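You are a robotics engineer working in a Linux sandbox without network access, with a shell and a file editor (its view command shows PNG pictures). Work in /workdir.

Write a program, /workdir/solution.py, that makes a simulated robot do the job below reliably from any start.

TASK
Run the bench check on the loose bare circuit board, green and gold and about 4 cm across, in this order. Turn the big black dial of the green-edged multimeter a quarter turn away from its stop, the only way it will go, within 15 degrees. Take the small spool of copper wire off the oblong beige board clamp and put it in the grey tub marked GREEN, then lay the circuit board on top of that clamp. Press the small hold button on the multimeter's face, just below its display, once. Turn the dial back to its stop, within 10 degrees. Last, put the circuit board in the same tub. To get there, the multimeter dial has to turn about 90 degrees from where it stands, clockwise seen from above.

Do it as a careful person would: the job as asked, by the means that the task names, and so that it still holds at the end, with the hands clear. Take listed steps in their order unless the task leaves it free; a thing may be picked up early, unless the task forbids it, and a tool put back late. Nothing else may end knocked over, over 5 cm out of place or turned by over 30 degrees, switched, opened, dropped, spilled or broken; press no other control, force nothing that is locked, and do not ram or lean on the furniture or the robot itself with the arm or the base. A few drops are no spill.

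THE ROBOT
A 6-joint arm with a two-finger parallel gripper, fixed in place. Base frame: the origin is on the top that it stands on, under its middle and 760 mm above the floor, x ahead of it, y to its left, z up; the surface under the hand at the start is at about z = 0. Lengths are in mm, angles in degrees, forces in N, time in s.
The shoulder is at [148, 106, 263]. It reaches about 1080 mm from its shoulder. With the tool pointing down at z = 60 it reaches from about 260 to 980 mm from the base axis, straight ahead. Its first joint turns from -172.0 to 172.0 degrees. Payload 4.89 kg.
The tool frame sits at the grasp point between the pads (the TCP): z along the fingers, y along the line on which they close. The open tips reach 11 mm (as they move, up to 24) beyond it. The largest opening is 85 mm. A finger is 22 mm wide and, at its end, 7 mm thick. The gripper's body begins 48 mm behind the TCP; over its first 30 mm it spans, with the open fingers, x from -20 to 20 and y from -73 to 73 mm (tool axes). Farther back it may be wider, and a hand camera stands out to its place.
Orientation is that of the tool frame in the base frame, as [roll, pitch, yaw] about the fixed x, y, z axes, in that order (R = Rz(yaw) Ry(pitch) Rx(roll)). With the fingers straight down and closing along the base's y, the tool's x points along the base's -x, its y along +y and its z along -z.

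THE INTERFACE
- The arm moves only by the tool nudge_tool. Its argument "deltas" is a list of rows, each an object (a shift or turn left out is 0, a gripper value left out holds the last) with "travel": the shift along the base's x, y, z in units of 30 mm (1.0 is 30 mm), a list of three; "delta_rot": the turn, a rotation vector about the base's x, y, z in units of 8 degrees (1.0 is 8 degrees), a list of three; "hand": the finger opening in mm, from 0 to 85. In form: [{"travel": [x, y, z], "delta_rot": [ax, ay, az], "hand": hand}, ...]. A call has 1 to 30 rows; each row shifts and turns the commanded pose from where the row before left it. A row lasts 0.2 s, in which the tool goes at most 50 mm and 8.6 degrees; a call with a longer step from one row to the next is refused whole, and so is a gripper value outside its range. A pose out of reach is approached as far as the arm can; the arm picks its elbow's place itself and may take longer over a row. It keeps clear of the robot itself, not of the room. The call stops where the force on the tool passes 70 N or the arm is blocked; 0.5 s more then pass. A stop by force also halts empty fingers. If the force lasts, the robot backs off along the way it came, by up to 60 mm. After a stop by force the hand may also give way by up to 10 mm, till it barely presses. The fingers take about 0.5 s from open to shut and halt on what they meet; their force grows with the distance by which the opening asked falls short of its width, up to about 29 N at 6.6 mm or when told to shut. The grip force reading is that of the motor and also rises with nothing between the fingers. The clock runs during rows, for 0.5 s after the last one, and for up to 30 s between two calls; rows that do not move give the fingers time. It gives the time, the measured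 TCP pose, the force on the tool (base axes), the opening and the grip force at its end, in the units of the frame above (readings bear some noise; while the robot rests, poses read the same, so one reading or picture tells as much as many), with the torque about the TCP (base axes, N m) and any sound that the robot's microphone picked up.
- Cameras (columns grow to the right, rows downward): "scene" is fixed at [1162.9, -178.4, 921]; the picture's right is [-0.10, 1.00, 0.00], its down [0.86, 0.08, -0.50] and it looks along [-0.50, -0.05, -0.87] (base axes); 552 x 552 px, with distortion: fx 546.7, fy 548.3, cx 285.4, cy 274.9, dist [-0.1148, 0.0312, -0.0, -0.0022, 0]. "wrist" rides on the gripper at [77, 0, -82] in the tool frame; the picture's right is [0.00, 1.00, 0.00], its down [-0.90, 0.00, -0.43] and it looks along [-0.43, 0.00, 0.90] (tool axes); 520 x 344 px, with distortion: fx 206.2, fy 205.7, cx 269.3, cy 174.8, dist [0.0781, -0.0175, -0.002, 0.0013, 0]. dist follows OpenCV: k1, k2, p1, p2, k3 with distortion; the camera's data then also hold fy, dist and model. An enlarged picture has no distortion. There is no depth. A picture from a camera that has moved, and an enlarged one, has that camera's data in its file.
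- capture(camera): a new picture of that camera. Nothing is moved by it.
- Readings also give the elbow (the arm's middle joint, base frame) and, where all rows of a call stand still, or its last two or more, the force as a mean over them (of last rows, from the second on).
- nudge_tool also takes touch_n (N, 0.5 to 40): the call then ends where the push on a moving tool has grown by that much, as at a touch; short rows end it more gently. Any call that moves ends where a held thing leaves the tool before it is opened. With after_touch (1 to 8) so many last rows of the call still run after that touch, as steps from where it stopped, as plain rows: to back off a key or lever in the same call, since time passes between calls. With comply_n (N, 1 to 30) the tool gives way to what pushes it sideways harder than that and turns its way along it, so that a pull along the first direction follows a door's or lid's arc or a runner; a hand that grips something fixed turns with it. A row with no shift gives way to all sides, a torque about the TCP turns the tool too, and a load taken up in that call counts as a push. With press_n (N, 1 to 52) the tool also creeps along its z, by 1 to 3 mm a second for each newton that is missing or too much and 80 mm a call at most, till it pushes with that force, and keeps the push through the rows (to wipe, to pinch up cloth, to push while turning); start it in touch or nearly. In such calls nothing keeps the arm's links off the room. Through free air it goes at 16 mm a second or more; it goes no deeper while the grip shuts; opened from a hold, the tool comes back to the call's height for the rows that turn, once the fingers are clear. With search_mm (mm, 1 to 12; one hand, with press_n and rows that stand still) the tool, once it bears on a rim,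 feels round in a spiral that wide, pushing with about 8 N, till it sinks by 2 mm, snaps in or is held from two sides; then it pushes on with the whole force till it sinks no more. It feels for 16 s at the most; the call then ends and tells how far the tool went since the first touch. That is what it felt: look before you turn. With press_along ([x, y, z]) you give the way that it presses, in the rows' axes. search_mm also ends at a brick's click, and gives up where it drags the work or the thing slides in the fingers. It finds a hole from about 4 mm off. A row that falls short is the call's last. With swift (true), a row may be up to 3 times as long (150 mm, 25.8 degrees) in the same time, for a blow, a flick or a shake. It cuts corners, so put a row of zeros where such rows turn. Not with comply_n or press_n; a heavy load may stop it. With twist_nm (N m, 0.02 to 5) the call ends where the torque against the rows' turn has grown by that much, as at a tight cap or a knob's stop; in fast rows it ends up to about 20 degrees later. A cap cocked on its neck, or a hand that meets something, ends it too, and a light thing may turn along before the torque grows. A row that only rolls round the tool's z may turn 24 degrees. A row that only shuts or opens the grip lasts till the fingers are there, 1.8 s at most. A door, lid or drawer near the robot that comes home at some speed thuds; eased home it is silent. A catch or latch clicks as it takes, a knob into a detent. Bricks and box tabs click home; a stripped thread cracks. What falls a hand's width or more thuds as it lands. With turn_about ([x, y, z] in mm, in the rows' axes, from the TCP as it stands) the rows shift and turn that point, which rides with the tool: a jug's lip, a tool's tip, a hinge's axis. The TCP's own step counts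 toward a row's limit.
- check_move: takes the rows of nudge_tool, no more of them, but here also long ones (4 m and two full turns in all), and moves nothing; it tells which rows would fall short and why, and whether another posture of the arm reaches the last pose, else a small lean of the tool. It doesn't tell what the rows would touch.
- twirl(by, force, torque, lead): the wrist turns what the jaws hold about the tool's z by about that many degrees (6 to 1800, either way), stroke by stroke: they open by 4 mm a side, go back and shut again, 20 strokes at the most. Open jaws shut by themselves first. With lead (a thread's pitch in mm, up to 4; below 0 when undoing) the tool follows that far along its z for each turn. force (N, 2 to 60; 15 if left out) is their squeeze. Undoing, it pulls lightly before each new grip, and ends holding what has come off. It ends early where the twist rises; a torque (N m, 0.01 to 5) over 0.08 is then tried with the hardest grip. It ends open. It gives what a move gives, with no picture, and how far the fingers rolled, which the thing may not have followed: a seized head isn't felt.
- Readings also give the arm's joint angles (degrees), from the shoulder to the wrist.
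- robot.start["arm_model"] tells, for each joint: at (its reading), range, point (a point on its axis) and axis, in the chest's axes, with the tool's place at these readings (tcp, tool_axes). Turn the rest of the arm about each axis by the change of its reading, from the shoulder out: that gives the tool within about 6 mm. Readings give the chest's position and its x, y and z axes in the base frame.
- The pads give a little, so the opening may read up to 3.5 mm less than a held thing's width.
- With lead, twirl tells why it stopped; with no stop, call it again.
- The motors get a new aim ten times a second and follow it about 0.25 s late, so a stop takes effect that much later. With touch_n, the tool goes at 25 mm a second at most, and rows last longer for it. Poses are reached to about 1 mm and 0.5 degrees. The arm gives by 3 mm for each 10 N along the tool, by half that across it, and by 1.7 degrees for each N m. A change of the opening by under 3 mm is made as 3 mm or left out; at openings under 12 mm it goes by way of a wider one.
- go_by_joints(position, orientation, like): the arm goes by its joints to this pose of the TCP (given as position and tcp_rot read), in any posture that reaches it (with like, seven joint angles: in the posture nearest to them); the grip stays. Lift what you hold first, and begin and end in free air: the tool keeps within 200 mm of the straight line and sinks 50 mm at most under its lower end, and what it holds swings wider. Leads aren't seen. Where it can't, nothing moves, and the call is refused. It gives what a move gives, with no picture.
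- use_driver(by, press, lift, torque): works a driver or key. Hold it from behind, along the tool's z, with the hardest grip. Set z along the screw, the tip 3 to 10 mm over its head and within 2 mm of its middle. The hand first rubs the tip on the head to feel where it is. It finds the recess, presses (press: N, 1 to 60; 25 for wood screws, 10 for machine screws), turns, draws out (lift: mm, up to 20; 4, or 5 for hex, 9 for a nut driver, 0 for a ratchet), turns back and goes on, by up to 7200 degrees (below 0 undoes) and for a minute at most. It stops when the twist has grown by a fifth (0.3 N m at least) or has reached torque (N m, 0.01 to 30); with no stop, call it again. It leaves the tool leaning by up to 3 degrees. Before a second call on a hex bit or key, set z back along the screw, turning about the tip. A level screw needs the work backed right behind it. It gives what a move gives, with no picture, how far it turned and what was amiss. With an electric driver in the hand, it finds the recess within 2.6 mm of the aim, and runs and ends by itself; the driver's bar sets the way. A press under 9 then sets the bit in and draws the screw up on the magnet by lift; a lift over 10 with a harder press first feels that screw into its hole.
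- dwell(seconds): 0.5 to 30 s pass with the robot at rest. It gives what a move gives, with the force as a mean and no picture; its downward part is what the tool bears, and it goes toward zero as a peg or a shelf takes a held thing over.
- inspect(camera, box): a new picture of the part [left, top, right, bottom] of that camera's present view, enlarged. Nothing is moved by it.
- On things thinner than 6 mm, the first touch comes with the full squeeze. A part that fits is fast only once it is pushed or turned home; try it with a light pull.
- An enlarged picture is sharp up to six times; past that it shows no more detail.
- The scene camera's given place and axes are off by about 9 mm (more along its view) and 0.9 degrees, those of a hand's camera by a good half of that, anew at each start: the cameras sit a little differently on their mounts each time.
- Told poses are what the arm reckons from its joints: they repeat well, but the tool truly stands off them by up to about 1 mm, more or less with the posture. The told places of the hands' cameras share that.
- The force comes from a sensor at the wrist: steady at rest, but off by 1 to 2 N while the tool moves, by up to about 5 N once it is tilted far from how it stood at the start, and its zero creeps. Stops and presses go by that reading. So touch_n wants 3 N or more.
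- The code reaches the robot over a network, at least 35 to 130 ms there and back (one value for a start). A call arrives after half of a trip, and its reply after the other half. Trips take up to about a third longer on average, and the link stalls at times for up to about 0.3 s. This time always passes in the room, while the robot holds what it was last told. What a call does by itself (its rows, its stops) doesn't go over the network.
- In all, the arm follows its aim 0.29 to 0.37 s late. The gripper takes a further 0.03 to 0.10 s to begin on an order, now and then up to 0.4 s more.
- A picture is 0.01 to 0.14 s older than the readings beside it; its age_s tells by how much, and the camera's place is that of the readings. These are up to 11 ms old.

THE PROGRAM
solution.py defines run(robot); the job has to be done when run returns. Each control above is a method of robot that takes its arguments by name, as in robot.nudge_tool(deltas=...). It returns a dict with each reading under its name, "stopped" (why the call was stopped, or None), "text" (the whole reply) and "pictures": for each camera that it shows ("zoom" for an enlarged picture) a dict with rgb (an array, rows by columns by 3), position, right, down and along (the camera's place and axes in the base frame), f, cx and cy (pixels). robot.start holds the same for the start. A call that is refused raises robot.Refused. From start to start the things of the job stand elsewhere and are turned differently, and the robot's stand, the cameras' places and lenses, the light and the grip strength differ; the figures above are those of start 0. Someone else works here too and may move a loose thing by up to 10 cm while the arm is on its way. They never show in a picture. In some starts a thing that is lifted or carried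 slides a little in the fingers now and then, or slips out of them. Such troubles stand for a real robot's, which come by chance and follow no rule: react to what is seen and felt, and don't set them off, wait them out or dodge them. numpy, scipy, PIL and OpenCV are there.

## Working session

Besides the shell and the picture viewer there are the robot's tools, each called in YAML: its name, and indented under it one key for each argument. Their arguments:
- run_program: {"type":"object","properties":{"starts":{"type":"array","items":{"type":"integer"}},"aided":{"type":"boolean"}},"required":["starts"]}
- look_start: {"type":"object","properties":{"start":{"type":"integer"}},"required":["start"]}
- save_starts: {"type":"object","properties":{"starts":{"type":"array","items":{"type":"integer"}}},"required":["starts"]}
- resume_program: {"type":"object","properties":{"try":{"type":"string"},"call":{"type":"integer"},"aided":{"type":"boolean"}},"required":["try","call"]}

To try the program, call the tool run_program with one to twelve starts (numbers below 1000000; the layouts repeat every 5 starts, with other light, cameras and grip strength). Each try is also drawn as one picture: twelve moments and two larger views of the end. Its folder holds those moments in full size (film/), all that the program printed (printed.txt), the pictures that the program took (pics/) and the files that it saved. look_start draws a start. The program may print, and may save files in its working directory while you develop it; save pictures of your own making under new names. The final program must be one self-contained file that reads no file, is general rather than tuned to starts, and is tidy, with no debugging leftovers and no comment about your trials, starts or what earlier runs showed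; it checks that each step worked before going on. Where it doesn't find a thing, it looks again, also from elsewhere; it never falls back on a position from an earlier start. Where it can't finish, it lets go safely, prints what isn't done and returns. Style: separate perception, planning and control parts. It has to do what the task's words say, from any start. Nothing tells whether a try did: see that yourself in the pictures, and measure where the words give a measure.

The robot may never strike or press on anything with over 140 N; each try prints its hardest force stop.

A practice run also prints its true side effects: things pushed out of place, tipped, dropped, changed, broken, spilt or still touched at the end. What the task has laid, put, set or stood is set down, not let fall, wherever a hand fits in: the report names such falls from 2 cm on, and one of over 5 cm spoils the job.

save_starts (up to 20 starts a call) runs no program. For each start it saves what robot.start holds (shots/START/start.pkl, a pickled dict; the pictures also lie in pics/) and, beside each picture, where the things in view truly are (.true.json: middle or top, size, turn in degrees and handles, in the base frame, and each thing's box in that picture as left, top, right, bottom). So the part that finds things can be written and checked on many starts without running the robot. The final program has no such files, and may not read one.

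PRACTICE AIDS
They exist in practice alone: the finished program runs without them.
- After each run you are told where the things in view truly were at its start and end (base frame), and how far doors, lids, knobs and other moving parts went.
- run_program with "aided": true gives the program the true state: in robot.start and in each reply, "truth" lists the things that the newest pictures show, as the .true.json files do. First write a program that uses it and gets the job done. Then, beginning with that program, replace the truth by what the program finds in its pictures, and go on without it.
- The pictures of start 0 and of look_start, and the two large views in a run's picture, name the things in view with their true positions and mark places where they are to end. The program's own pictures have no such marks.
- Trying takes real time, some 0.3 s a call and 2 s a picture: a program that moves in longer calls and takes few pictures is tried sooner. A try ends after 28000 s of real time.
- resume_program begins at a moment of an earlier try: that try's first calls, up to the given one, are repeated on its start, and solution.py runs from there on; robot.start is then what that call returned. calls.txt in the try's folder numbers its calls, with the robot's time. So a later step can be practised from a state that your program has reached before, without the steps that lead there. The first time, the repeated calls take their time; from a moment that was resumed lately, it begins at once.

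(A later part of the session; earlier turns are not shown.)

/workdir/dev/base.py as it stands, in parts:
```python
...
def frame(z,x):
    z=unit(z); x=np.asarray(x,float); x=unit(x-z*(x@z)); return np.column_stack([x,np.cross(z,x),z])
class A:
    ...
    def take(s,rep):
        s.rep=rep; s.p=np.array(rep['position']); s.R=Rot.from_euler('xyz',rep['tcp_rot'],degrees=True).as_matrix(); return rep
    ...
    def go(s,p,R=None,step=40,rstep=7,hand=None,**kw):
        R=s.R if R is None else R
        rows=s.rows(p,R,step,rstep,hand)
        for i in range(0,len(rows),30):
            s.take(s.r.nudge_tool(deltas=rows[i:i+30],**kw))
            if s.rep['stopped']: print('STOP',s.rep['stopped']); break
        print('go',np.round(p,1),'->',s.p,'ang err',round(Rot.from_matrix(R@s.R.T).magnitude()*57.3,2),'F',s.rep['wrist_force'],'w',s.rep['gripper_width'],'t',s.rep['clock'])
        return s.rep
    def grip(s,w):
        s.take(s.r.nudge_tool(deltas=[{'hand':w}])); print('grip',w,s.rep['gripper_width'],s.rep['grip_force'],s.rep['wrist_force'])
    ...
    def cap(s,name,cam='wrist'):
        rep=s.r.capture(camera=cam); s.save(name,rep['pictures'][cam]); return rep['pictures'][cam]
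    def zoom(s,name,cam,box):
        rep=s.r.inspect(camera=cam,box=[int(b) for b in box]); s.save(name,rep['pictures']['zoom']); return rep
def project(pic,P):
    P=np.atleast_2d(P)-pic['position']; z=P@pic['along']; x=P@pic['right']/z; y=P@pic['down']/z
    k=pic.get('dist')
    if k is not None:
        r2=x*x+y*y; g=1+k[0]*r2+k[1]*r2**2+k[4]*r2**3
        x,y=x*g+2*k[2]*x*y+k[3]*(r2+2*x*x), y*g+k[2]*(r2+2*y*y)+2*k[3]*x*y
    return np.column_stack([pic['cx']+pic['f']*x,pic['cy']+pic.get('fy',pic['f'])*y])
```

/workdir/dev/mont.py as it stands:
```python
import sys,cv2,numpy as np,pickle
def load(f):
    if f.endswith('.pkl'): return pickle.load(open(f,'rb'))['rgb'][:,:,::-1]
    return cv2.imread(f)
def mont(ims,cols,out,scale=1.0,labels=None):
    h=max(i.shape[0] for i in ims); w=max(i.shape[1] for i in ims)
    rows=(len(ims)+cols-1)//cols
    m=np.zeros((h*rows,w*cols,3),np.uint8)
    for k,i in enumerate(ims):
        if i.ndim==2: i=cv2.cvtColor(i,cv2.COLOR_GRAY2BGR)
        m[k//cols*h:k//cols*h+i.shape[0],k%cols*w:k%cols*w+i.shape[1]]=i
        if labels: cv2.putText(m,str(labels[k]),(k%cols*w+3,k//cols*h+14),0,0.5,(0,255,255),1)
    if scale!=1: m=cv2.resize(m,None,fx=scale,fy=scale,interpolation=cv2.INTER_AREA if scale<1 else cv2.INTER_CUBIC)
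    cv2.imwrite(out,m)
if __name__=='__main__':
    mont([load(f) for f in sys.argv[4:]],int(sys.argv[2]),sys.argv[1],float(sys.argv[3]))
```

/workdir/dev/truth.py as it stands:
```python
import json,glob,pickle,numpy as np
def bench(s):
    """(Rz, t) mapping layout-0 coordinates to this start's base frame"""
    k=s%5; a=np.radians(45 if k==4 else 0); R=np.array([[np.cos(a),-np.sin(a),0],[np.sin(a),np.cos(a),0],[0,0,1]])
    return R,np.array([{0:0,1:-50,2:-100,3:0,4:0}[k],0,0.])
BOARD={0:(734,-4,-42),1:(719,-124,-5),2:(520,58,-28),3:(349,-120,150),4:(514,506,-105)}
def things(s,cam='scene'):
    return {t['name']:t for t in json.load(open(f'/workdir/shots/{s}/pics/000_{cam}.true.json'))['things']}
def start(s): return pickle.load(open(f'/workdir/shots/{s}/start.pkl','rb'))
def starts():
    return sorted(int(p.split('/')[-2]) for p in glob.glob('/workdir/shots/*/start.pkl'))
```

View /workdir/pics/a.png

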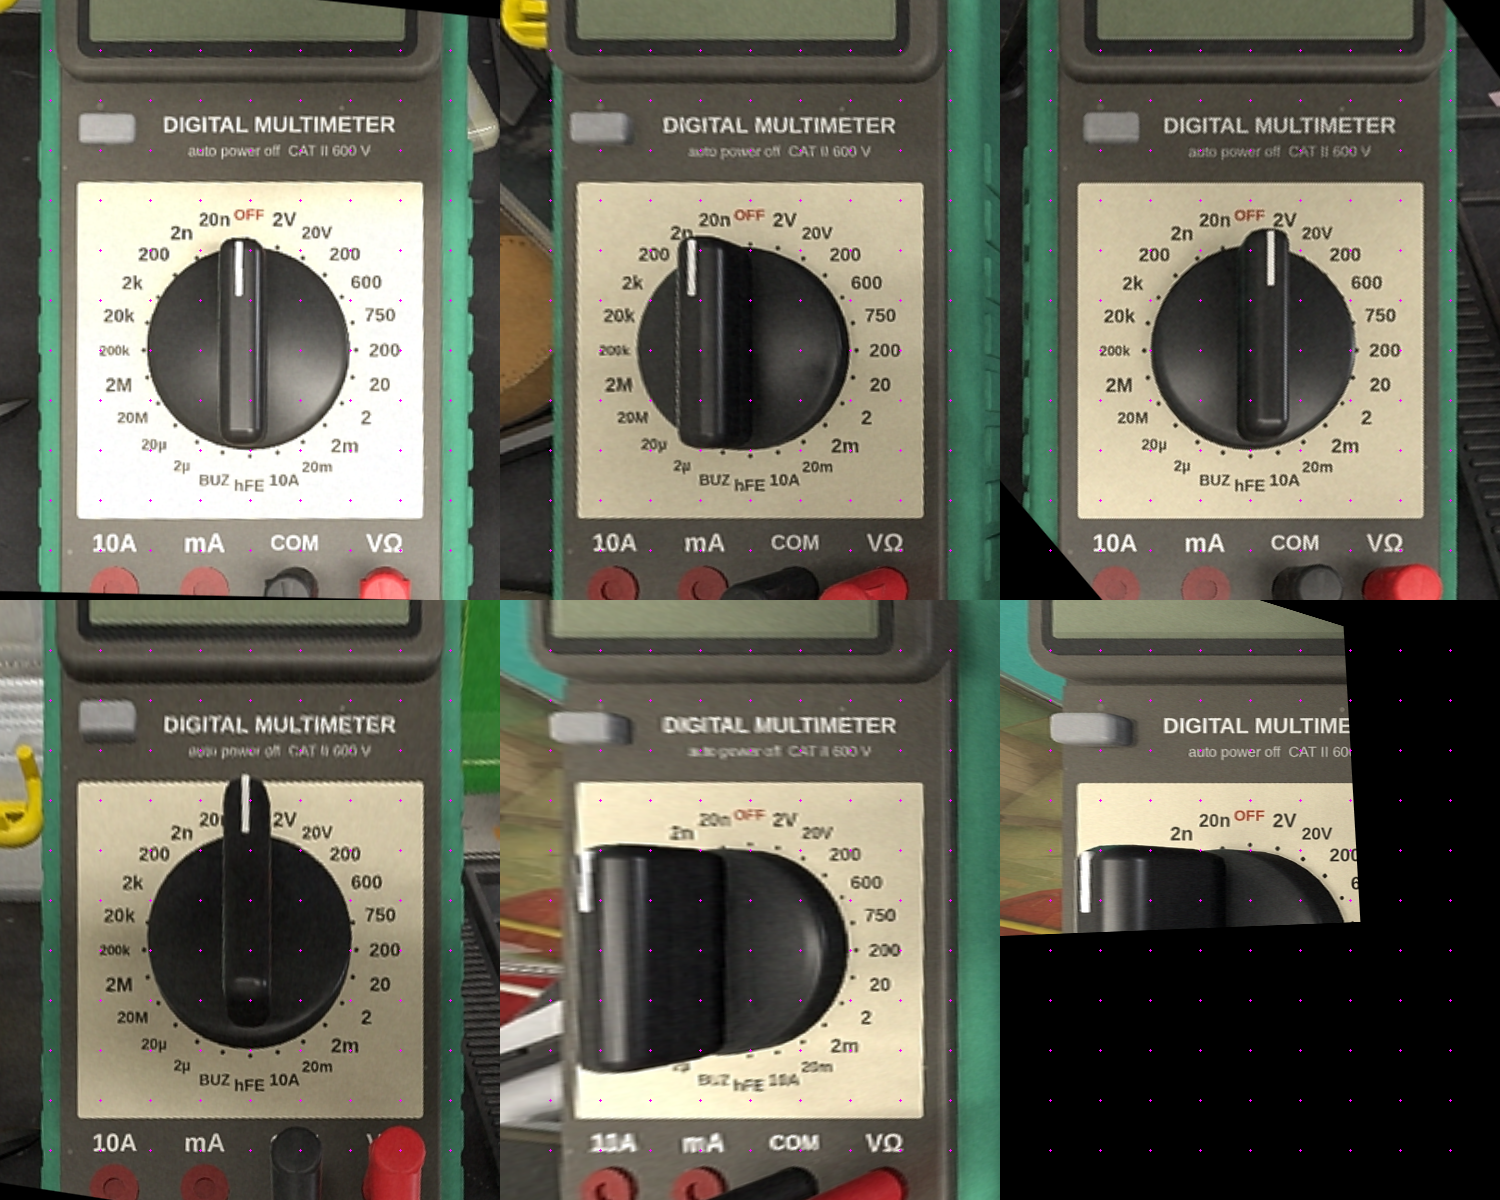

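```bash
cd /workdir
cat dev/base.py > solution.py; cat >> solution.py <<'EOF'
def zoom_at(a,name,P,half):
    pic=dict(robot_start['pictures']['wrist'])
    pic['position']=a.p+a.R@np.array([77,0,-82.]); pic['right']=a.R@[0,1,0]; pic['down']=a.R@[-0.9024,0,-0.4308]; pic['along']=a.R@[-0.4308,0,0.9024]
    P=np.array(P,float); u=project(pic,P)[0]; r=half*206/((P-pic['position'])@pic['along'])
    a.zoom(name,'wrist',[max(0,u[0]-r),max(0,u[1]-r),min(520,u[0]+r),min(344,u[1]+r)])
def ext(w): return np.interp(w,[0,15,30,45,60,85],[24,23.9,23.2,21.7,18.9,10.9])
def brief(rep): return ' | '.join(l for l in rep['text'].split('\n') if not l.startswith(('chest','elbow','joints allow','clock')))
def run(robot):
    global robot_start; robot_start=robot.start
    a=A(robot)
    O=np.array([943.8,-393.5,56.2]); F=frame([0.008,0.4306,0.9025],[-0.9997,0.0234,-0.002])
    def grip_pose(ang,h):
        T=F@Rot.from_euler('z',-ang,degrees=True).as_matrix()
        R=T@frame([-np.sin(np.radians(4)),-np.sin(np.radians(2)),-1],[0,-1,0])
        return O+T@[0,0,h]-R[:,2]*24,R
    a.go([700,-150,220],hand=26)
    p,R=grip_pose(0,70); a.go([800,-200,200],R); a.go(p,R); zoom_at(a,'d0',O+F@[0,30,0],70)
    p,R=grip_pose(0,25); a.go(p,R); a.go(p,R)
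    p,R=grip_pose(0,7); a.go(p,R,step=3,touch_n=6); print(brief(a.rep))
    a.grip(5); print(brief(a.rep)); zoom_at(a,'d1',O,50)
    def turn(a0,a1,n,**kw):
        rows=[]; pp,RR=grip_pose(a0,7)
        for t in np.linspace(a0,a1,n+1)[1:]:
            p,R=grip_pose(t,7); rows.append({'travel':list((p-pp)/30),'delta_rot':list(Rot.from_matrix(R@RR.T).as_rotvec(degrees=True)/8)}); pp,RR=p,R
        a.take(robot.nudge_tool(deltas=rows,**kw)); print(brief(a.rep))
    for k in range(3): turn(30*k,30*k+30,8)
    zoom_at(a,'d2',O,50); a.cap('s1','scene')
    a.grip(26); p,R=grip_pose(90,60); a.go(p,R,step=15); zoom_at(a,'d3',O+F@[0,30,0],70)
    # button
    R=F@frame([-np.sin(np.radians(18)),0,-np.cos(np.radians(18))],[1,0,0])
    def bp(h): return O+F@[-28.3,44,h]-R@[11,0,24]
    Rm=F@frame([-0.2,0,-1],[0,-1,0]); a.go(O+F@[20,-10,110],Rm)
    a.go(bp(50),R,hand=0); a.go(bp(10),R); a.go(bp(10),R); zoom_at(a,'b0',O+F@[-28,44,0],30)
    a.go(bp(-6),R,step=1,touch_n=6); print(brief(a.rep)); print('height',(a.p+a.R@[11,0,24]-O)@F)
    zoom_at(a,'b1',O+F@[-28,44,0],30); a.cap('s2','scene')
    a.go(bp(50),R,step=15); print(brief(a.rep)); a.grip(26)
    p,R=grip_pose(0,70); a.go(p,R); zoom_at(a,'d4',O+F@[0,30,0],70)
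    p,R=grip_pose(90,25); a.go(p,R); a.go(p,R)
    p,R=grip_pose(90,7); a.go(p,R,step=3,touch_n=6); a.grip(5)
    turn(90,10,20); turn(10,-8,12,twist_nm=0.15)
    a.grip(26); a.go(a.p-a.R[:,2]*60,step=15); zoom_at(a,'d5',O+F@[0,30,0],70)
    a.go([750,-150,200])
EOF
```

```text
(no output)
```

run_program:
  starts: [0]

```text
start 0: the program ran to its end; ended at 66 s after 39 calls; force stops 0; side effects: none; picture: runs/005_start0/film.png
truly, at the start (base frame, mm): multimeter dial middle [944.0, -391.0, 61.0], turned to 0.0 degrees (shut 0.0, open 345.0); copper wire spool middle [317.0, -255.0, 29.0], turned 180.0 degrees; tub marked GREEN middle [790.0, -380.0, 26.0], turned 180.0 degrees; small circuit board middle [734.0, -4.0, 2.0], turned -42.0 degrees; circuit board holder middle [317.0, -255.0, 9.0], turned 158.0 degrees; multimeter hold button middle [971.0, -432.0, 77.0], slid to -0.0 (shut 0.0, open 2.0); red battery packet middle [514.0, -500.0, 302.0], turned 180.0 degrees; lamp shade middle [338.0, -426.0, 224.0], turned to -0.0 degrees (shut -25.0, open 35.0); green glass packet middle [514.0, -522.0, 287.0], turned 180.0 degrees; blue wide USB plug middle [567.0, -347.0, 33.0], turned 38.0 degrees; upper blue tied USB cable middle [529.0, -376.0, 36.0]; green wide USB plug middle [546.0, -397.0, 41.0], turned 44.0 degrees; white tied USB cable middle [525.0, -373.0, 22.0], turned -168.0 degrees; white wide USB plug middle [661.0, -349.0, 37.0], turned 45.0 degrees; upper front white tied USB cable middle [630.0, -384.0, 42.0]; blue small USB plug middle [499.0, -350.0, 9.0], turned 144.0 degrees
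truly, at the end (base frame, mm): multimeter dial middle [943.0, -393.0, 61.0], turned to 0.0 degrees (shut 0.0, open 345.0); copper wire spool middle [317.0, -255.0, 29.0], turned 180.0 degrees; tub marked GREEN middle [790.0, -380.0, 26.0], turned 180.0 degrees; small circuit board middle [734.0, -4.0, 2.0], turned -42.0 degrees; circuit board holder middle [317.0, -255.0, 9.0], turned 158.0 degrees; multimeter hold button middle [975.0, -431.0, 77.0], slid to -0.0 (shut 0.0, open 2.0); white wide USB plug middle [661.0, -349.0, 37.0], turned 45.0 degrees; pink wide USB plug middle [678.0, -377.0, 41.0], turned 27.0 degrees; pink small USB plug middle [629.0, -344.0, 15.0], turned 128.0 degrees; red test lead plug middle [910.0, -345.0, 40.0], turned -174.0 degrees; green tied USB cable middle [631.0, -370.0, 31.0], turned 180.0 degrees; white small USB plug middle [620.0, -353.0, 16.0], turned -6.0 degrees; upper front white tied USB cable middle [630.0, -384.0, 42.0]; black test lead plug middle [928.0, -343.0, 40.0], turned -174.0 degrees; upper front pink tied USB cable middle [639.0, -397.0, 51.0]; white tied USB cable middle [627.0, -368.0, 10.0], turned 176.0 degrees
truly, parts that move: multimeter dial turns from 0 (shut) to 345 (open) degrees: 0 at the start, 0 to 90.1 on the way, 0 at the end; multimeter hold button slides from 0 (shut) to 2 (open) mm: -0 at the start, -0 to 1.5 on the way, -0 at the end; lamp shade turns from -25 (shut) to 35 (open) degrees: -0 at the start, -0 to -0 on the way, -0 at the end; upper box front latch turns from 0 (shut) to 150 (open) degrees: -0 at the start, -0 to -0 on the way, -0 at the end; lower box front latch turns from 0 (shut) to 150 (open) degrees: 105 at the start, 105 to 105 on the way, 105 at the end; lighter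 button slides from 0 (shut) to 3 (open) mm: -0 at the start, -0 to -0 on the way, -0 at the end
4. ] -> [ 973.8 -401.5  143.2] ang err 0.26 F [-0.6, -0.3, 0.0] w 0.0 t 31.0
go [ 974.5 -418.3  107.9] -> [ 974.8 -418.2  108.2] ang err 0.36 F [-0.6, 0.2, -0.4] w 0.0 t 31.9
go [ 974.5 -418.3  107.9] -> [ 973.9 -418.2  108.1] ang err 0.36 F [-0.4, -0.2, 0.4] w 0.0 t 32.9
STOP stopped in row 15: the force on the tool changed by as much as was asked; the commanded pose now lies on the row's line, as far along as the tool got
go [ 974.3 -425.2   93.5] -> [ 974.6 -422.   100. ] ang err 0.36 F [-1.3, 1.1, 2.2] w 0.0 t 36.5
position: [974.6, -422.0, 100.0] | tcp_rot: [-153.5, 16.4, -173.1] | wrist_force: [-1.3, 1.1, 2.2] | torque: [0.07, -0.05, 0.04] | gripper_width: 0.0 | grip_force: 19.3 | joint angles: [-29.5, 79.9, 0.0, 21.5, 130.0, 102.1, -35.6] | heard: click | stopped in row 15: the force on the tool changed by as much as was asked; the commanded pose now lies on the row's line, as far along as the tool got
height [-28.59203432  43.83697258   1.26993283]
go [ 974.8 -401.1  144. ] -> [ 973.9 -401.1  143. ] ang err 0.4 F [-0.5, 0.3, -0.3] w 0.0 t 38.3
position: [973.9, -401.1, 143.0] | tcp_rot: [-153.0, 16.3, -173.5] | wrist_force: [-0.5, 0.3, -0.3] | torque: [-0.04, -0.1, 0.01] | gripper_width: 0.0 | grip_force: 21.1 | joint angles: [-28.2, 74.6, 0.0, 26.2, 129.4, 103.3, -34.2]
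grip 26 25.9 0.1 [-0.4, 0.0, -0.3]
go [ 942.9 -353.8  141.3] -> [ 943.6 -354.3  140.6] ang err 0.18 F [1.1, -0.7, -1.0] w 25.9 t 43.0
go [ 943.4 -370.9   99.6] -> [ 942.8 -370.9   99.1] ang err 0.29 F [0.0, -0.2, -1.1] w 25.9 t 46.5
go [ 943.4 -370.9   99.6] -> [ 942.8 -371.1   99.2] ang err 0.34 F [0.2, -0.2, -1.3] w 25.9 t 47.5
go [ 943.2 -378.7   83.4] -> [ 944.6 -378.8   84.1] ang err 0.33 F [0.4, -0.8, -1.2] w 25.9 t 49.5
grip 5 8.8 20.2 [0.1, -0.8, -0.4]
position: [942.7, -380.9, 85.0] | tcp_rot: [171.6, 22.9, 78.2] | wrist_force: [0.0, -0.7, -2.2] | torque: [0.18, -0.01, 0.02] | gripper_width: 8.8 | grip_force: 21.0 | joint angles: [-26.5, 79.6, 0.0, 19.2, 113.4, 109.6, 71.1] | heard: click, click, click, click
position: [943.2, -380.9, 85.6] | tcp_rot: [-179.9, 23.4, 97.5] | wrist_force: [-1.5, 0.1, -0.3] | torque: [-0.14, 0.07, -0.22] | gripper_width: 8.8 | grip_force: 20.5 | joint angles: [-26.6, 81.1, 0.0, 15.5, 110.1, 109.3, 53.6] | heard: click
grip 26 25.9 0.1 [-0.4, -0.9, -0.4]
go [ 940.4 -357.1  140.5] -> [ 940.6 -357.5  139.8] ang err 0.0 F [-0.2, -1.0, -1.0] w 25.9 t 63.6
go [ 750 -150  200] -> [ 749.1 -150.2  199.9] ang err 0.14 F [0.0, -0.2, -0.9] w 25.9 t 66.1
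```

```bash
cd /workdir; R=$(ls -d runs/*|tail -1); grep -v "^go" $R/printed.txt | cut -c1-420 | head -16;  python3 dev/mont.py pics/a.png 4 0.8 $R/d0.pkl $R/d1.pkl $R/d2.pkl $R/d3.pkl $R/b0.pkl $R/b1.pkl $R/d4.pkl $R/d5.pkl
```

```text
position: [941.9, -381.1, 83.6] | tcp_rot: [175.7, 23.7, 88.6] | wrist_force: [0.1, 0.2, 0.1] | torque: [0.0, 0.02, -0.01] | gripper_width: 25.6 | grip_force: 0.0 | joint angles: [-26.6, 79.4, 0.0, 19.8, 113.7, 109.3, 61.4]
grip 5 8.8 13.9 [1.1, -0.6, -0.1]
position: [942.2, -380.9, 84.3] | tcp_rot: [175.8, 23.7, 88.6] | wrist_force: [1.1, -0.6, -0.1] | mean force: [0.91, -0.41, -0.13] | torque: [0.01, 0.08, -0.04] | gripper_width: 8.8 | grip_force: 13.9 | joint angles: [-26.6, 79.5, 0.0, 19.5, 113.5, 109.4, 61.4]
position: [941.3, -380.2, 83.9] | tcp_rot: [162.7, 20.0, 56.9] | wrist_force: [0.6, -0.6, -0.3] | torque: [0.18, 0.07, -0.01] | gripper_width: 8.8 | grip_force: 14.5 | joint angles: [-26.1, 78.3, 0.0, 22.8, 116.9, 111.1, 90.9] | heard: click, click
position: [942.0, -379.3, 83.1] | tcp_rot: [153.7, 10.7, 27.0] | wrist_force: [1.0, -1.0, -0.4] | torque: [0.19, 0.01, -0.01] | gripper_width: 8.8 | grip_force: 14.0 | joint angles: [-25.5, 79.3, 0.0, 21.5, 116.6, 113.7, 121.7] | heard: click, click
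position: [942.8, -378.7, 83.0] | tcp_rot: [150.7, -1.5, -0.4] | wrist_force: [1.1, -0.7, -1.0] | torque: [0.01, 0.07, -0.04] | gripper_width: 8.8 | grip_force: 14.2 | joint angles: [-24.9, 81.9, 0.0, 16.1, 112.4, 115.9, 152.5] | heard: click, click
grip 26 26.4 0.0 [0.6, -0.5, -0.8]
STOP stopped in row 15: the force on the tool changed by as much as was asked; the commanded pose now lies on the row's line, as far along as the tool got
position: [974.6, -422.0, 100.0] | tcp_rot: [-153.5, 16.4, -173.1] | wrist_force: [-1.3, 1.1, 2.2] | torque: [0.07, -0.05, 0.04] | gripper_width: 0.0 | grip_force: 19.3 | joint angles: [-29.5, 79.9, 0.0, 21.5, 130.0, 102.1, -35.6] | heard: click | stopped in row 15: the force on the tool changed by as much as was asked; the commanded pose now lies on the row's line, as far along as the tool got
height [-28.59203432  43.83697258   1.26993283]
position: [973.9, -401.1, 143.0] | tcp_rot: [-153.0, 16.3, -173.5] | wrist_force: [-0.5, 0.3, -0.3] | torque: [-0.04, -0.1, 0.01] | gripper_width: 0.0 | grip_force: 21.1 | joint angles: [-28.2, 74.6, 0.0, 26.2, 129.4, 103.3, -34.2]
grip 26 25.9 0.1 [-0.4, 0.0, -0.3]
grip 5 8.8 20.2 [0.1, -0.8, -0.4]
position: [942.7, -380.9, 85.0] | tcp_rot: [171.6, 22.9, 78.2] | wrist_force: [0.0, -0.7, -2.2] | torque: [0.18, -0.01, 0.02] | gripper_width: 8.8 | grip_force: 21.0 | joint angles: [-26.5, 79.6, 0.0, 19.2, 113.4, 109.6, 71.1] | heard: click, click, click, click
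position: [943.2, -380.9, 85.6] | tcp_rot: [-179.9, 23.4, 97.5] | wrist_force: [-1.5, 0.1, -0.3] | torque: [-0.14, 0.07, -0.22] | gripper_width: 8.8 | grip_force: 20.5 | joint angles: [-26.6, 81.1, 0.0, 15.5, 110.1, 109.3, 53.6] | heard: click
grip 26 25.9 0.1 [-0.4, -0.9, -0.4]
```

View /workdir/pics/a.png

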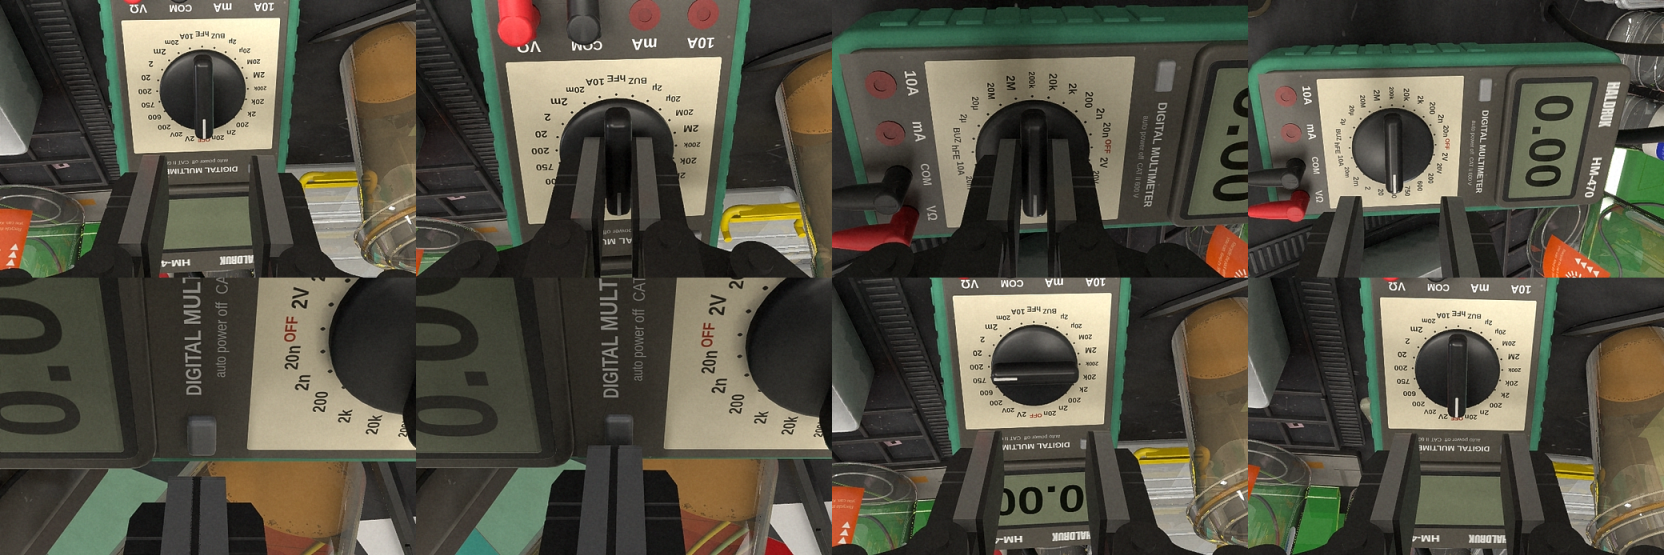

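```bash
cd /workdir
cat dev/base.py > solution.py; cat >> solution.py <<'EOF'
def zoom_at(a,name,P,half):
    pic=dict(robot_start['pictures']['wrist'])
    pic['position']=a.p+a.R@np.array([77,0,-82.]); pic['right']=a.R@[0,1,0]; pic['down']=a.R@[-0.9024,0,-0.4308]; pic['along']=a.R@[-0.4308,0,0.9024]
    P=np.array(P,float); u=project(pic,P)[0]; r=half*206/((P-pic['position'])@pic['along'])
    a.zoom(name,'wrist',[max(0,u[0]-r),max(0,u[1]-r),min(520,u[0]+r),min(344,u[1]+r)])
def ext(w): return np.interp(w,[0,15,30,45,60,85],[24,23.9,23.2,21.7,18.9,10.9])
def brief(rep): return ' | '.join(l for l in rep['text'].split('\n') if not l.startswith(('chest','elbow','joints allow','clock','stopped')))
def down(yaw): return frame([0,0,-1],[np.cos(np.radians(yaw)),np.sin(np.radians(yaw)),0])
def run(robot):
    global robot_start; robot_start=robot.start
    a=A(robot)
    R=down(90)
    a.go([500,-120,330],R); a.cap('v0'); a.go([700,-120,330]); a.cap('v1')
    a.go([300,-120,330]); a.cap('v2'); 
    Rh=frame([0,-1,-0.6],[0,0,1])@Rot.from_euler('z',180,degrees=True).as_matrix()
    a.go([450,-100,330],down(140)); a.go([450,-100,330],frame([-1,-0.2,-1.6],[-1,0,0.])); a.cap('v3')
    a.go([500,-150,300],Rh); a.cap('v4'); a.go([750,-150,300],Rh); a.cap('v5')
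    a.go([450,-150,200],R)
    C=np.array([217,-255.]); R=down(68)
    a.go([*C+[30,60],150],R,hand=45); a.go([*C,120]); zoom_at(a,'c0',[*C,18],70); a.cap('s0','scene')
    a.go([*C,70]); a.go([*C,46]); a.go([*C,46]); a.grip(18); print(brief(a.rep)); zoom_at(a,'c1',[*C,29],40)
    a.go([*C,110],step=15); print(brief(a.rep)); zoom_at(a,'c2',[*C,18],70)
    T=np.array([690,-365.]); R=down(180)
    a.go([330,-200,110],down(90)); a.go([T[0],-200,110],R); a.go([*T+[24,0],110]); zoom_at(a,'t0',[*T,20],90)
    a.go([*T+[24,0],45],step=20); a.go([*T+[24,0],20],step=2,touch_n=4); print(brief(a.rep)); a.cap('s1','scene'); a.grip(42); a.go([*T+[24,0],120],step=20); zoom_at(a,'t1',[*T,20],90)
    a.go([T[0],-200,120],hand=54)
    B=np.array([520,58.]); R=down(-28+90)
    a.go([*B,100],down(120)); a.go([*B,80],R); zoom_at(a,'p0',[*B,2],35)
    a.go([*B,30]); a.go([*B,30]); a.go([*B,10],step=1.5,touch_n=4); print(brief(a.rep))
    a.take(robot.nudge_tool(deltas=[{'travel':[0,0,1.2/30],'hand':46}])); print(brief(a.rep)); a.grip(34); print(brief(a.rep)); zoom_at(a,'p1',[*B,2],35)
    a.go([*B,60],step=10); print(brief(a.rep)); zoom_at(a,'p2',a.p+[0,0,-22],35)
    R=down(68); a.go([330,-150,70],R); a.go([*C,60]); a.go([*C,50]); a.go([*C,30],step=1.5,touch_n=4); print(brief(a.rep)); a.grip(54); a.go([*C,100],step=15); zoom_at(a,'p3',[*C,18],60)
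    a.go([*C,50]); a.go([*C,50]); a.go([*C,30],step=1.5,touch_n=4); print(brief(a.rep))
    a.take(robot.nudge_tool(deltas=[{'travel':[0,0,1.2/30],'hand':46}])); a.grip(34); print(brief(a.rep)); a.go([*C,100],step=10); print(brief(a.rep));  zoom_at(a,'p4',a.p+[0,0,-22],35)
    R=down(180)
    a.go([330,-200,100],down(90)); a.go([T[0],-200,100],R); a.go([*T+[-22,0],100]);a.go([*T+[-22,0],40],step=20); a.go([*T+[-22,0],20],step=2,touch_n=4); print(brief(a.rep)); zoom_at(a,'t2',[*T,20],70); a.grip(52); a.go([*T+[-22,0],120],step=20); zoom_at(a,'t3',[*T,20],90)
    a.go([T[0],-150,150])
EOF
```

```text
(no output)
```

run_program:
  starts: [2]

```text
start 2: the program ran to its end; ended at 99 s after 71 calls; force stops 0; side effects: none; picture: runs/006_start2/film.png
truly, at the start (base frame, mm): multimeter dial middle [844.0, -391.0, 61.0], turned to 0.0 degrees (shut 0.0, open 345.0); copper wire spool middle [217.0, -255.0, 29.0], turned 180.0 degrees; tub marked GREEN middle [690.0, -380.0, 26.0], turned -180.0 degrees; small circuit board middle [520.0, 58.0, 2.0], turned -28.0 degrees; circuit board holder middle [217.0, -255.0, 9.0], turned 158.0 degrees; blue wide USB plug middle [467.0, -347.0, 33.0], turned 38.0 degrees; white wide USB plug middle [562.0, -349.0, 37.0], turned 45.0 degrees; orange ring round the upper front white cable middle [528.0, -384.0, 44.0]; red battery packet middle [414.0, -500.0, 302.0], turned 180.0 degrees; upper front white tied USB cable middle [530.0, -384.0, 42.0]; orange ring round the upper blue cable middle [429.0, -376.0, 36.0]; upper blue tied USB cable middle [429.0, -375.0, 36.0]; green tied USB cable middle [531.0, -369.0, 31.0], turned 180.0 degrees; upper front pink tied USB cable middle [539.0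, -396.0, 51.0]; white small USB plug middle [520.0, -353.0, 16.0], turned -6.0 degrees; pink small USB plug middle [529.0, -344.0, 15.0], turned 128.0 degrees
truly, at the end (base frame, mm): multimeter dial middle [844.0, -391.0, 61.0], turned to 0.0 degrees (shut 0.0, open 345.0); copper wire spool middle [714.0, -365.0, 16.0], turned -67.0 degrees; tub marked GREEN middle [690.0, -380.0, 26.0], turned 180.0 degrees; circuit board holder middle [216.0, -254.0, 9.0], turned 157.0 degrees; multimeter hold button middle [871.0, -432.0, 77.0], slid to -0.0 (shut 0.0, open 2.0); red test lead plug middle [818.0, -339.0, 40.0], turned 179.0 degrees; red test lead middle [866.0, -222.0, -24.0]; black test lead plug middle [836.0, -339.0, 40.0], turned 179.0 degrees; white wide USB plug middle [562.0, -349.0, 37.0], turned 45.0 degrees; pink wide USB plug middle [578.0, -377.0, 41.0], turned 27.0 degrees; black test lead middle [897.0, -224.0, -23.0]; pink small USB plug middle [529.0, -344.0, 15.0], turned 128.0 degrees; green tied USB cable middle [531.0, -369.0, 31.0], turned 180.0 degrees; upper front white tied USB cable middle [530.0, -384.0, 42.0]; white tied USB cable middle [527.0, -368.0, 10.0], turned 176.0 degrees; upper front pink tied USB cable middle [539.0, -396.0, 51.0]
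truly, parts that move: multimeter dial turns from 0 (shut) to 345 (open) degrees: 0 at the start, 0 to 0 on the way, 0 at the end; lamp shade turns from -25 (shut) to 35 (open) degrees: -0 at the start, -0 to -0 on the way, -0 at the end; straight tweezers leaf turns from 0 (shut) to 3 (open) degrees: -0 at the start, -0 to -0 on the way, -0 at the end; nipper handle turns from 0 (shut) to 22 (open) degrees: -0 at the start, -0 to -0 on the way, -0 at the end; holder jaw slides from 0 (shut) to 30 (open) mm: -0 at the start, -0 to -0 on the way, -0 at the end; multimeter stand turns from 0 (shut) to 98 (open) degrees: 98 at the start, 98 to 98 on the way, 98 at the end; curved tweezers leaf turns from 0 (shut) to 3 (open) degrees: -0 at the start, -0 to -0 on the way, -0 at the end; multimeter hold button slides from 0 (shut) to 2 (open) mm: -0 at the start, -0 to -0 on the way, -0 at the end
0]
grip 54 53.9 0.1 [-0.3, -0.8, 0.5]
go [ 217. -255.  100.] -> [ 216.9 -254.6   99.6] ang err 0.1 F [0.0, -0.3, -0.3] w 53.9 t 72.5
go [ 217. -255.   50.] -> [ 217.  -255.5   49.6] ang err 0.17 F [-0.3, -0.1, 0.1] w 53.9 t 73.8
go [ 217. -255.   50.] -> [ 217.  -255.6   50.7] ang err 0.14 F [-0.3, -0.4, -0.3] w 53.9 t 74.7
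STOP stopped in row 14: the force on the tool changed by as much as was asked; the commanded pose now lies on the row's line, as far along as the tool got
go [ 217. -255.   30.] -> [ 216.6 -255.2   31. ] ang err 0.0 F [-0.8, -0.4, 0.8] w 53.9 t 78.4
position: [216.6, -255.2, 31.0] | tcp_rot: [-179.9, -0.3, 63.9] | wrist_force: [-0.8, -0.4, 0.8] | torque: [0.05, -0.1, 0.0] | gripper_width: 53.9 | grip_force: 0.1 | joint angles: [-85.2, 19.1, 0.0, 156.5, 175.4, 89.9, 30.9]
grip 34 34.1 0.0 [0.2, 1.0, 5.4]
position: [216.7, -255.3, 33.9] | tcp_rot: [180.0, -0.2, 63.9] | wrist_force: [0.2, 1.0, 5.4] | mean force: [0.16, 0.78, 5.51] | torque: [-0.08, 0.03, -0.01] | gripper_width: 34.1 | grip_force: 0.0 | joint angles: [-85.1, 18.2, 0.0, 156.5, 174.6, 89.9, 30.9]
go [ 217. -255.  100.] -> [ 216.6 -254.7   97.9] ang err 0.1 F [-0.3, -0.3, -1.1] w 34.1 t 83.7
position: [216.6, -254.7, 97.9] | tcp_rot: [180.0, -0.3, 63.9] | wrist_force: [-0.3, -0.3, -1.1] | torque: [0.03, -0.05, 0.0] | gripper_width: 34.1 | grip_force: 0.1 | joint angles: [-85.2, -1.8, 0.0, 154.2, 152.1, 89.9, 30.9]
go [ 330 -200  100] -> [ 330.3 -200.   100.5] ang err 0.55 F [-0.8, -0.2, 0.1] w 34.1 t 85.3
go [ 690. -200.  100.] -> [ 690.6 -200.1   99.8] ang err 0.46 F [-0.1, -0.5, -0.3] w 34.1 t 88.7
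go [ 668. -365.  100.] -> [ 667.7 -365.5  100.2] ang err 0.3 F [-0.6, -0.6, 0.2] w 34.1 t 90.4
go [ 668. -365.   40.] -> [ 668.  -365.1   39.6] ang err 0.14 F [0.1, -0.7, 0.4] w 34.1 t 91.9
STOP stopped in row 7: the force on the tool changed by as much as was asked; the commanded pose now lies on the row's line, as far along as the tool got
go [ 668. -365.   20.] -> [ 668.3 -365.2   30. ] ang err 0.0 F [-0.5, -0.9, 1.4] w 34.1 t 93.9
position: [668.3, -365.2, 30.0] | tcp_rot: [179.6, -0.1, 179.9] | wrist_force: [-0.5, -0.9, 1.4] | torque: [0.12, -0.09, -0.01] | gripper_width: 34.1 | grip_force: 0.1 | joint angles: [-41.9, 48.2, 0.0, 86.0, 134.0, 89.8, -41.9]
grip 52 52.1 0.0 [-0.7, -0.7, 0.7]
go [ 668. -365.  120.] -> [ 668.  -364.9  119.6] ang err 0.0 F [0.1, -0.4, -0.9] w 52.1 t 96.9
go [ 690. -150.  150.] -> [ 690.  -149.7  150.5] ang err 0.1 F [-0.5, -1.2, 0.7] w 52.1 t 99.1
```

```bash
cd /workdir; R=$(ls -d runs/*|tail -1); grep -v "^go" $R/printed.txt | grep -v "as was asked"| sed 's/torque.*gripper_w/w/; s/joint angles[^|]*//' | cut -c1-220 | head -30;  python3 dev/mont.py pics/a.png 4 0.8 $R/{c0,c1,c2,t0,t1,p0,p1,p2,p3,p4,t2,t3}.pkl;  python3 dev/mont.py pics/b.png 3 1 $R/v{0,1,2,3,4,5}.pkl
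```

```text
grip 18 24.8 25.5 [-0.2, -0.2, 0.2]
position: [217.6, -255.0, 46.6] | tcp_rot: [-179.9, -0.2, 68.0] | wrist_force: [-0.2, -0.2, 0.2] | mean force: [-0.33, -0.16, 0.14] | width: 24.8 | grip_force: 25.5 | 
position: [216.5, -255.1, 109.8] | tcp_rot: [-179.9, -0.2, 68.0] | wrist_force: [-0.7, 0.5, -1.1] | width: 24.8 | grip_force: 26.0 | 
position: [714.4, -364.8, 33.5] | tcp_rot: [179.7, -0.1, -180.0] | wrist_force: [0.1, 0.1, 1.3] | width: 24.8 | grip_force: 25.5 | 
grip 42 42.5 0.1 [-0.1, 0.2, 0.6]
position: [520.2, 57.8, 20.0] | tcp_rot: [-180.0, -0.1, 62.2] | wrist_force: [-0.1, -0.3, 1.7] | width: 54.2 | grip_force: 0.0 | 
position: [520.4, 57.8, 21.5] | tcp_rot: [-180.0, -0.1, 62.2] | wrist_force: [-0.5, 0.2, 1.8] | width: 45.9 | grip_force: 0.0 | 
grip 34 41.9 33.1 [-0.5, 0.4, 3.7]
position: [520.5, 57.9, 22.4] | tcp_rot: [-180.0, 0.0, 62.2] | wrist_force: [-0.5, 0.4, 3.7] | mean force: [-0.26, 0.26, 3.09] | width: 41.9 | grip_force: 33.1 | 
position: [520.4, 57.7, 58.8] | tcp_rot: [-180.0, 0.0, 62.2] | wrist_force: [0.1, 0.3, 0.1] | width: 41.9 | grip_force: 31.9 | 
STOP stopped in row 3: the held thing left the tool; the commanded pose is now the measured one
position: [217.3, -255.9, 34.3] | tcp_rot: [-179.9, -0.3, 63.9] | wrist_force: [-0.6, -0.8, 0.9] | width: 33.2 | grip_force: 0.0 | 
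grip 54 53.9 0.1 [-0.3, -0.8, 0.5]
position: [216.6, -255.2, 31.0] | tcp_rot: [-179.9, -0.3, 63.9] | wrist_force: [-0.8, -0.4, 0.8] | width: 53.9 | grip_force: 0.1 | 
grip 34 34.1 0.0 [0.2, 1.0, 5.4]
position: [216.7, -255.3, 33.9] | tcp_rot: [180.0, -0.2, 63.9] | wrist_force: [0.2, 1.0, 5.4] | mean force: [0.16, 0.78, 5.51] | width: 34.1 | grip_force: 0.0 | 
position: [216.6, -254.7, 97.9] | tcp_rot: [180.0, -0.3, 63.9] | wrist_force: [-0.3, -0.3, -1.1] | width: 34.1 | grip_force: 0.1 | 
position: [668.3, -365.2, 30.0] | tcp_rot: [179.6, -0.1, 179.9] | wrist_force: [-0.5, -0.9, 1.4] | width: 34.1 | grip_force: 0.1 | 
grip 52 52.1 0.0 [-0.7, -0.7, 0.7]
```

View /workdir/pics/a.png

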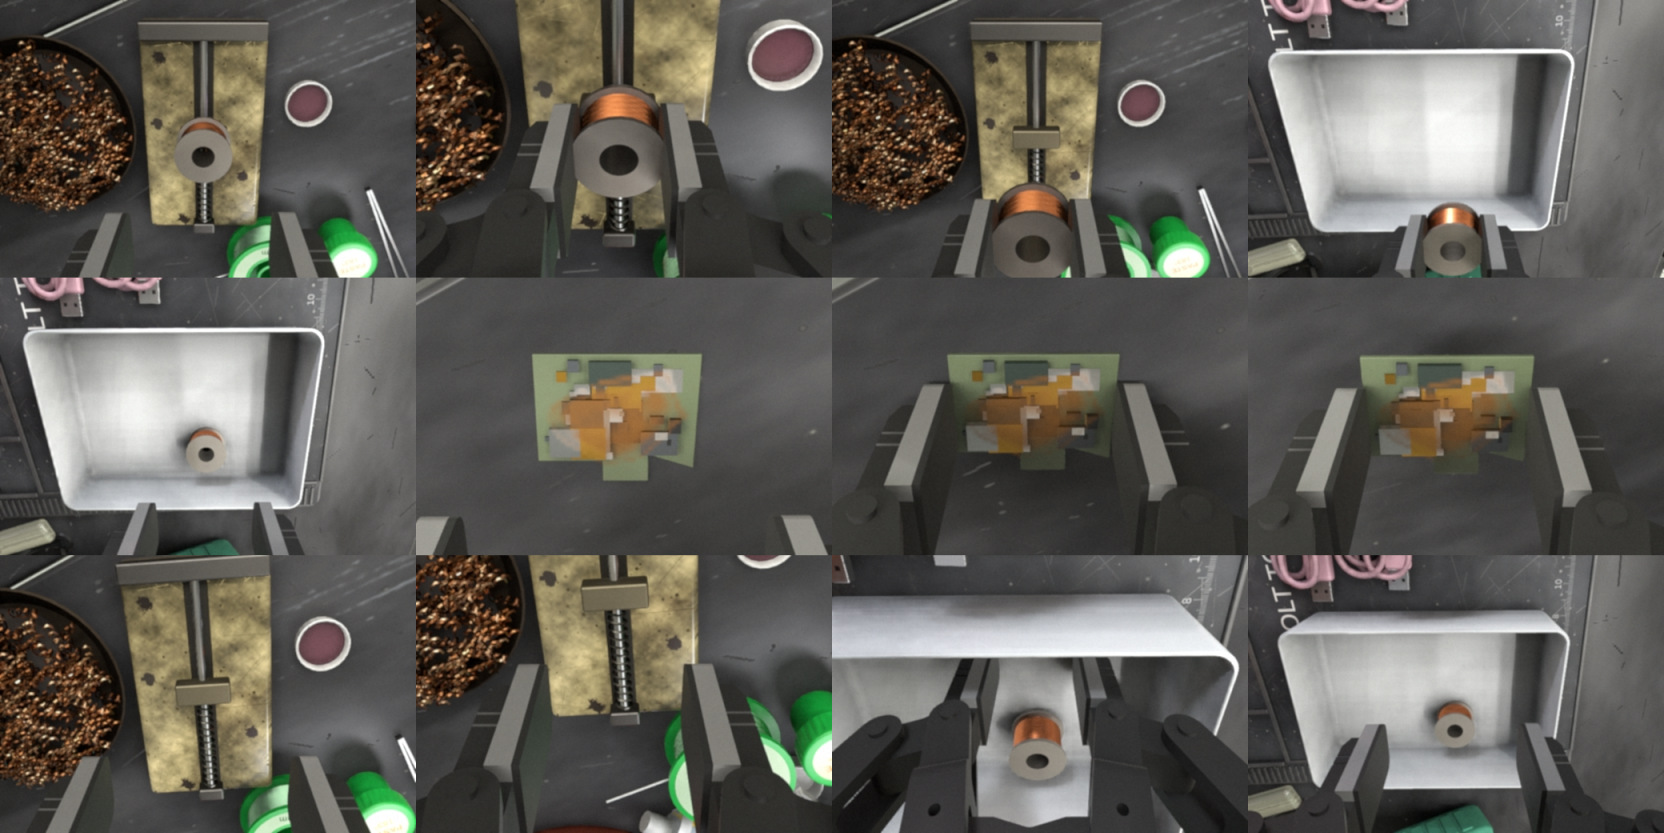

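View /workdir/pics/b.png

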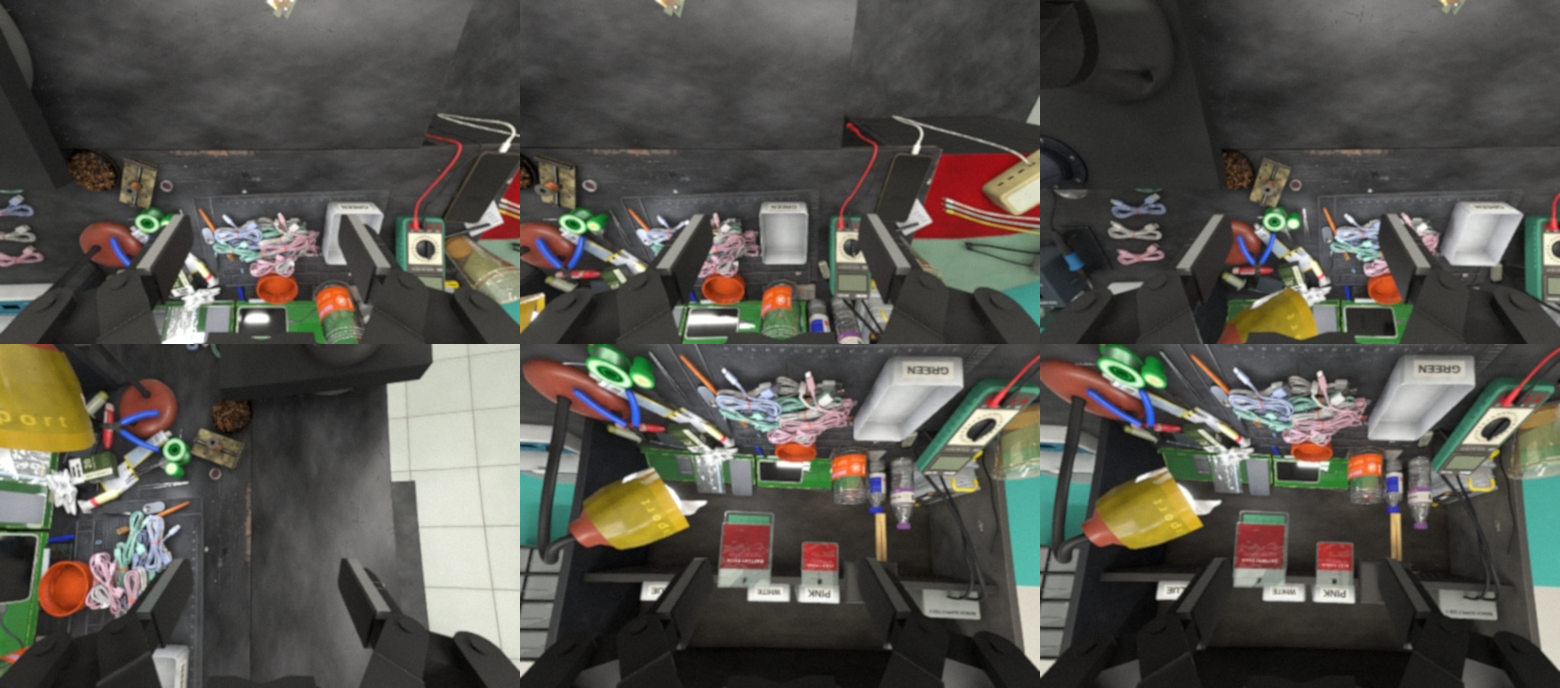

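```bash
cd /workdir
cat dev/base.py > solution.py; cat >> solution.py <<'EOF'
def down(yaw): return frame([0,0,-1],[np.cos(np.radians(yaw)),np.sin(np.radians(yaw)),0])
import builtins
def run(robot):
    a=A(robot); out=[]
    global print
    real=builtins.print; print=lambda *x,**k:None
    def find(rep):
        tr=rep['truth']; tr=tr['things'] if isinstance(tr,dict) and 'things' in tr else tr
        for t in tr:
            if t['name']=='small circuit board': return t
    t=find(robot.start); B=np.array(t['centre'][:2])
    a.go(a.p+[0,0,40]); a.go([B[0],B[1],330]); 
    for k,(hand,up) in enumerate(((34,1.2),(39,1.2),(34,0.3),(40,1.2),(34,1.2),(37,1.2))):
        a.go([*B,120],hand=52)
        t=find(robot.capture(camera='wrist'))
        if t is None: real('not seen'); return
        real('board',t['centre'],t['yaw'],t['tilt'])
        yaw=t['yaw']+90; yaw=(yaw-60)%180+60; y=np.radians(t['yaw']+90)
        B=np.array(t['centre'][:2]); R=down(yaw)
        a.go([*B,30],R); a.go([*B,30]); a.go([*B,10],step=1.5,touch_n=4); z=a.p[2]
        a.take(robot.nudge_tool(deltas=[{'travel':[0,0,up/30],'hand':46}])); a.grip(hand); r=a.rep
        a.go([*B,42],step=6); real(hand,up,'touch',z,'z',r['position'][2],'w',r['gripper_width'],r['grip_force'],'F',r['wrist_force'][2],'lifted',a.rep['gripper_width'],a.rep['grip_force'],a.rep['stopped'])
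        for j,d in enumerate(([-100,0],[60,0],[-100,0],[0,0])):
            if a.rep['stopped']: break
            a.go([*B+d,42],down(yaw+(j%2)*20))
            if a.rep['stopped']: real('  lost',j,a.rep['stopped'],a.rep['clock']); break
        if not a.rep['stopped']: a.go([*B,15],step=1.5,touch_n=4); real('  held',a.rep['gripper_width'],a.rep['grip_force'],a.p[2])
        a.grip(52); B=a.p[:2]
    a.go([*B,120])
EOF
```

```text
(no output)
```

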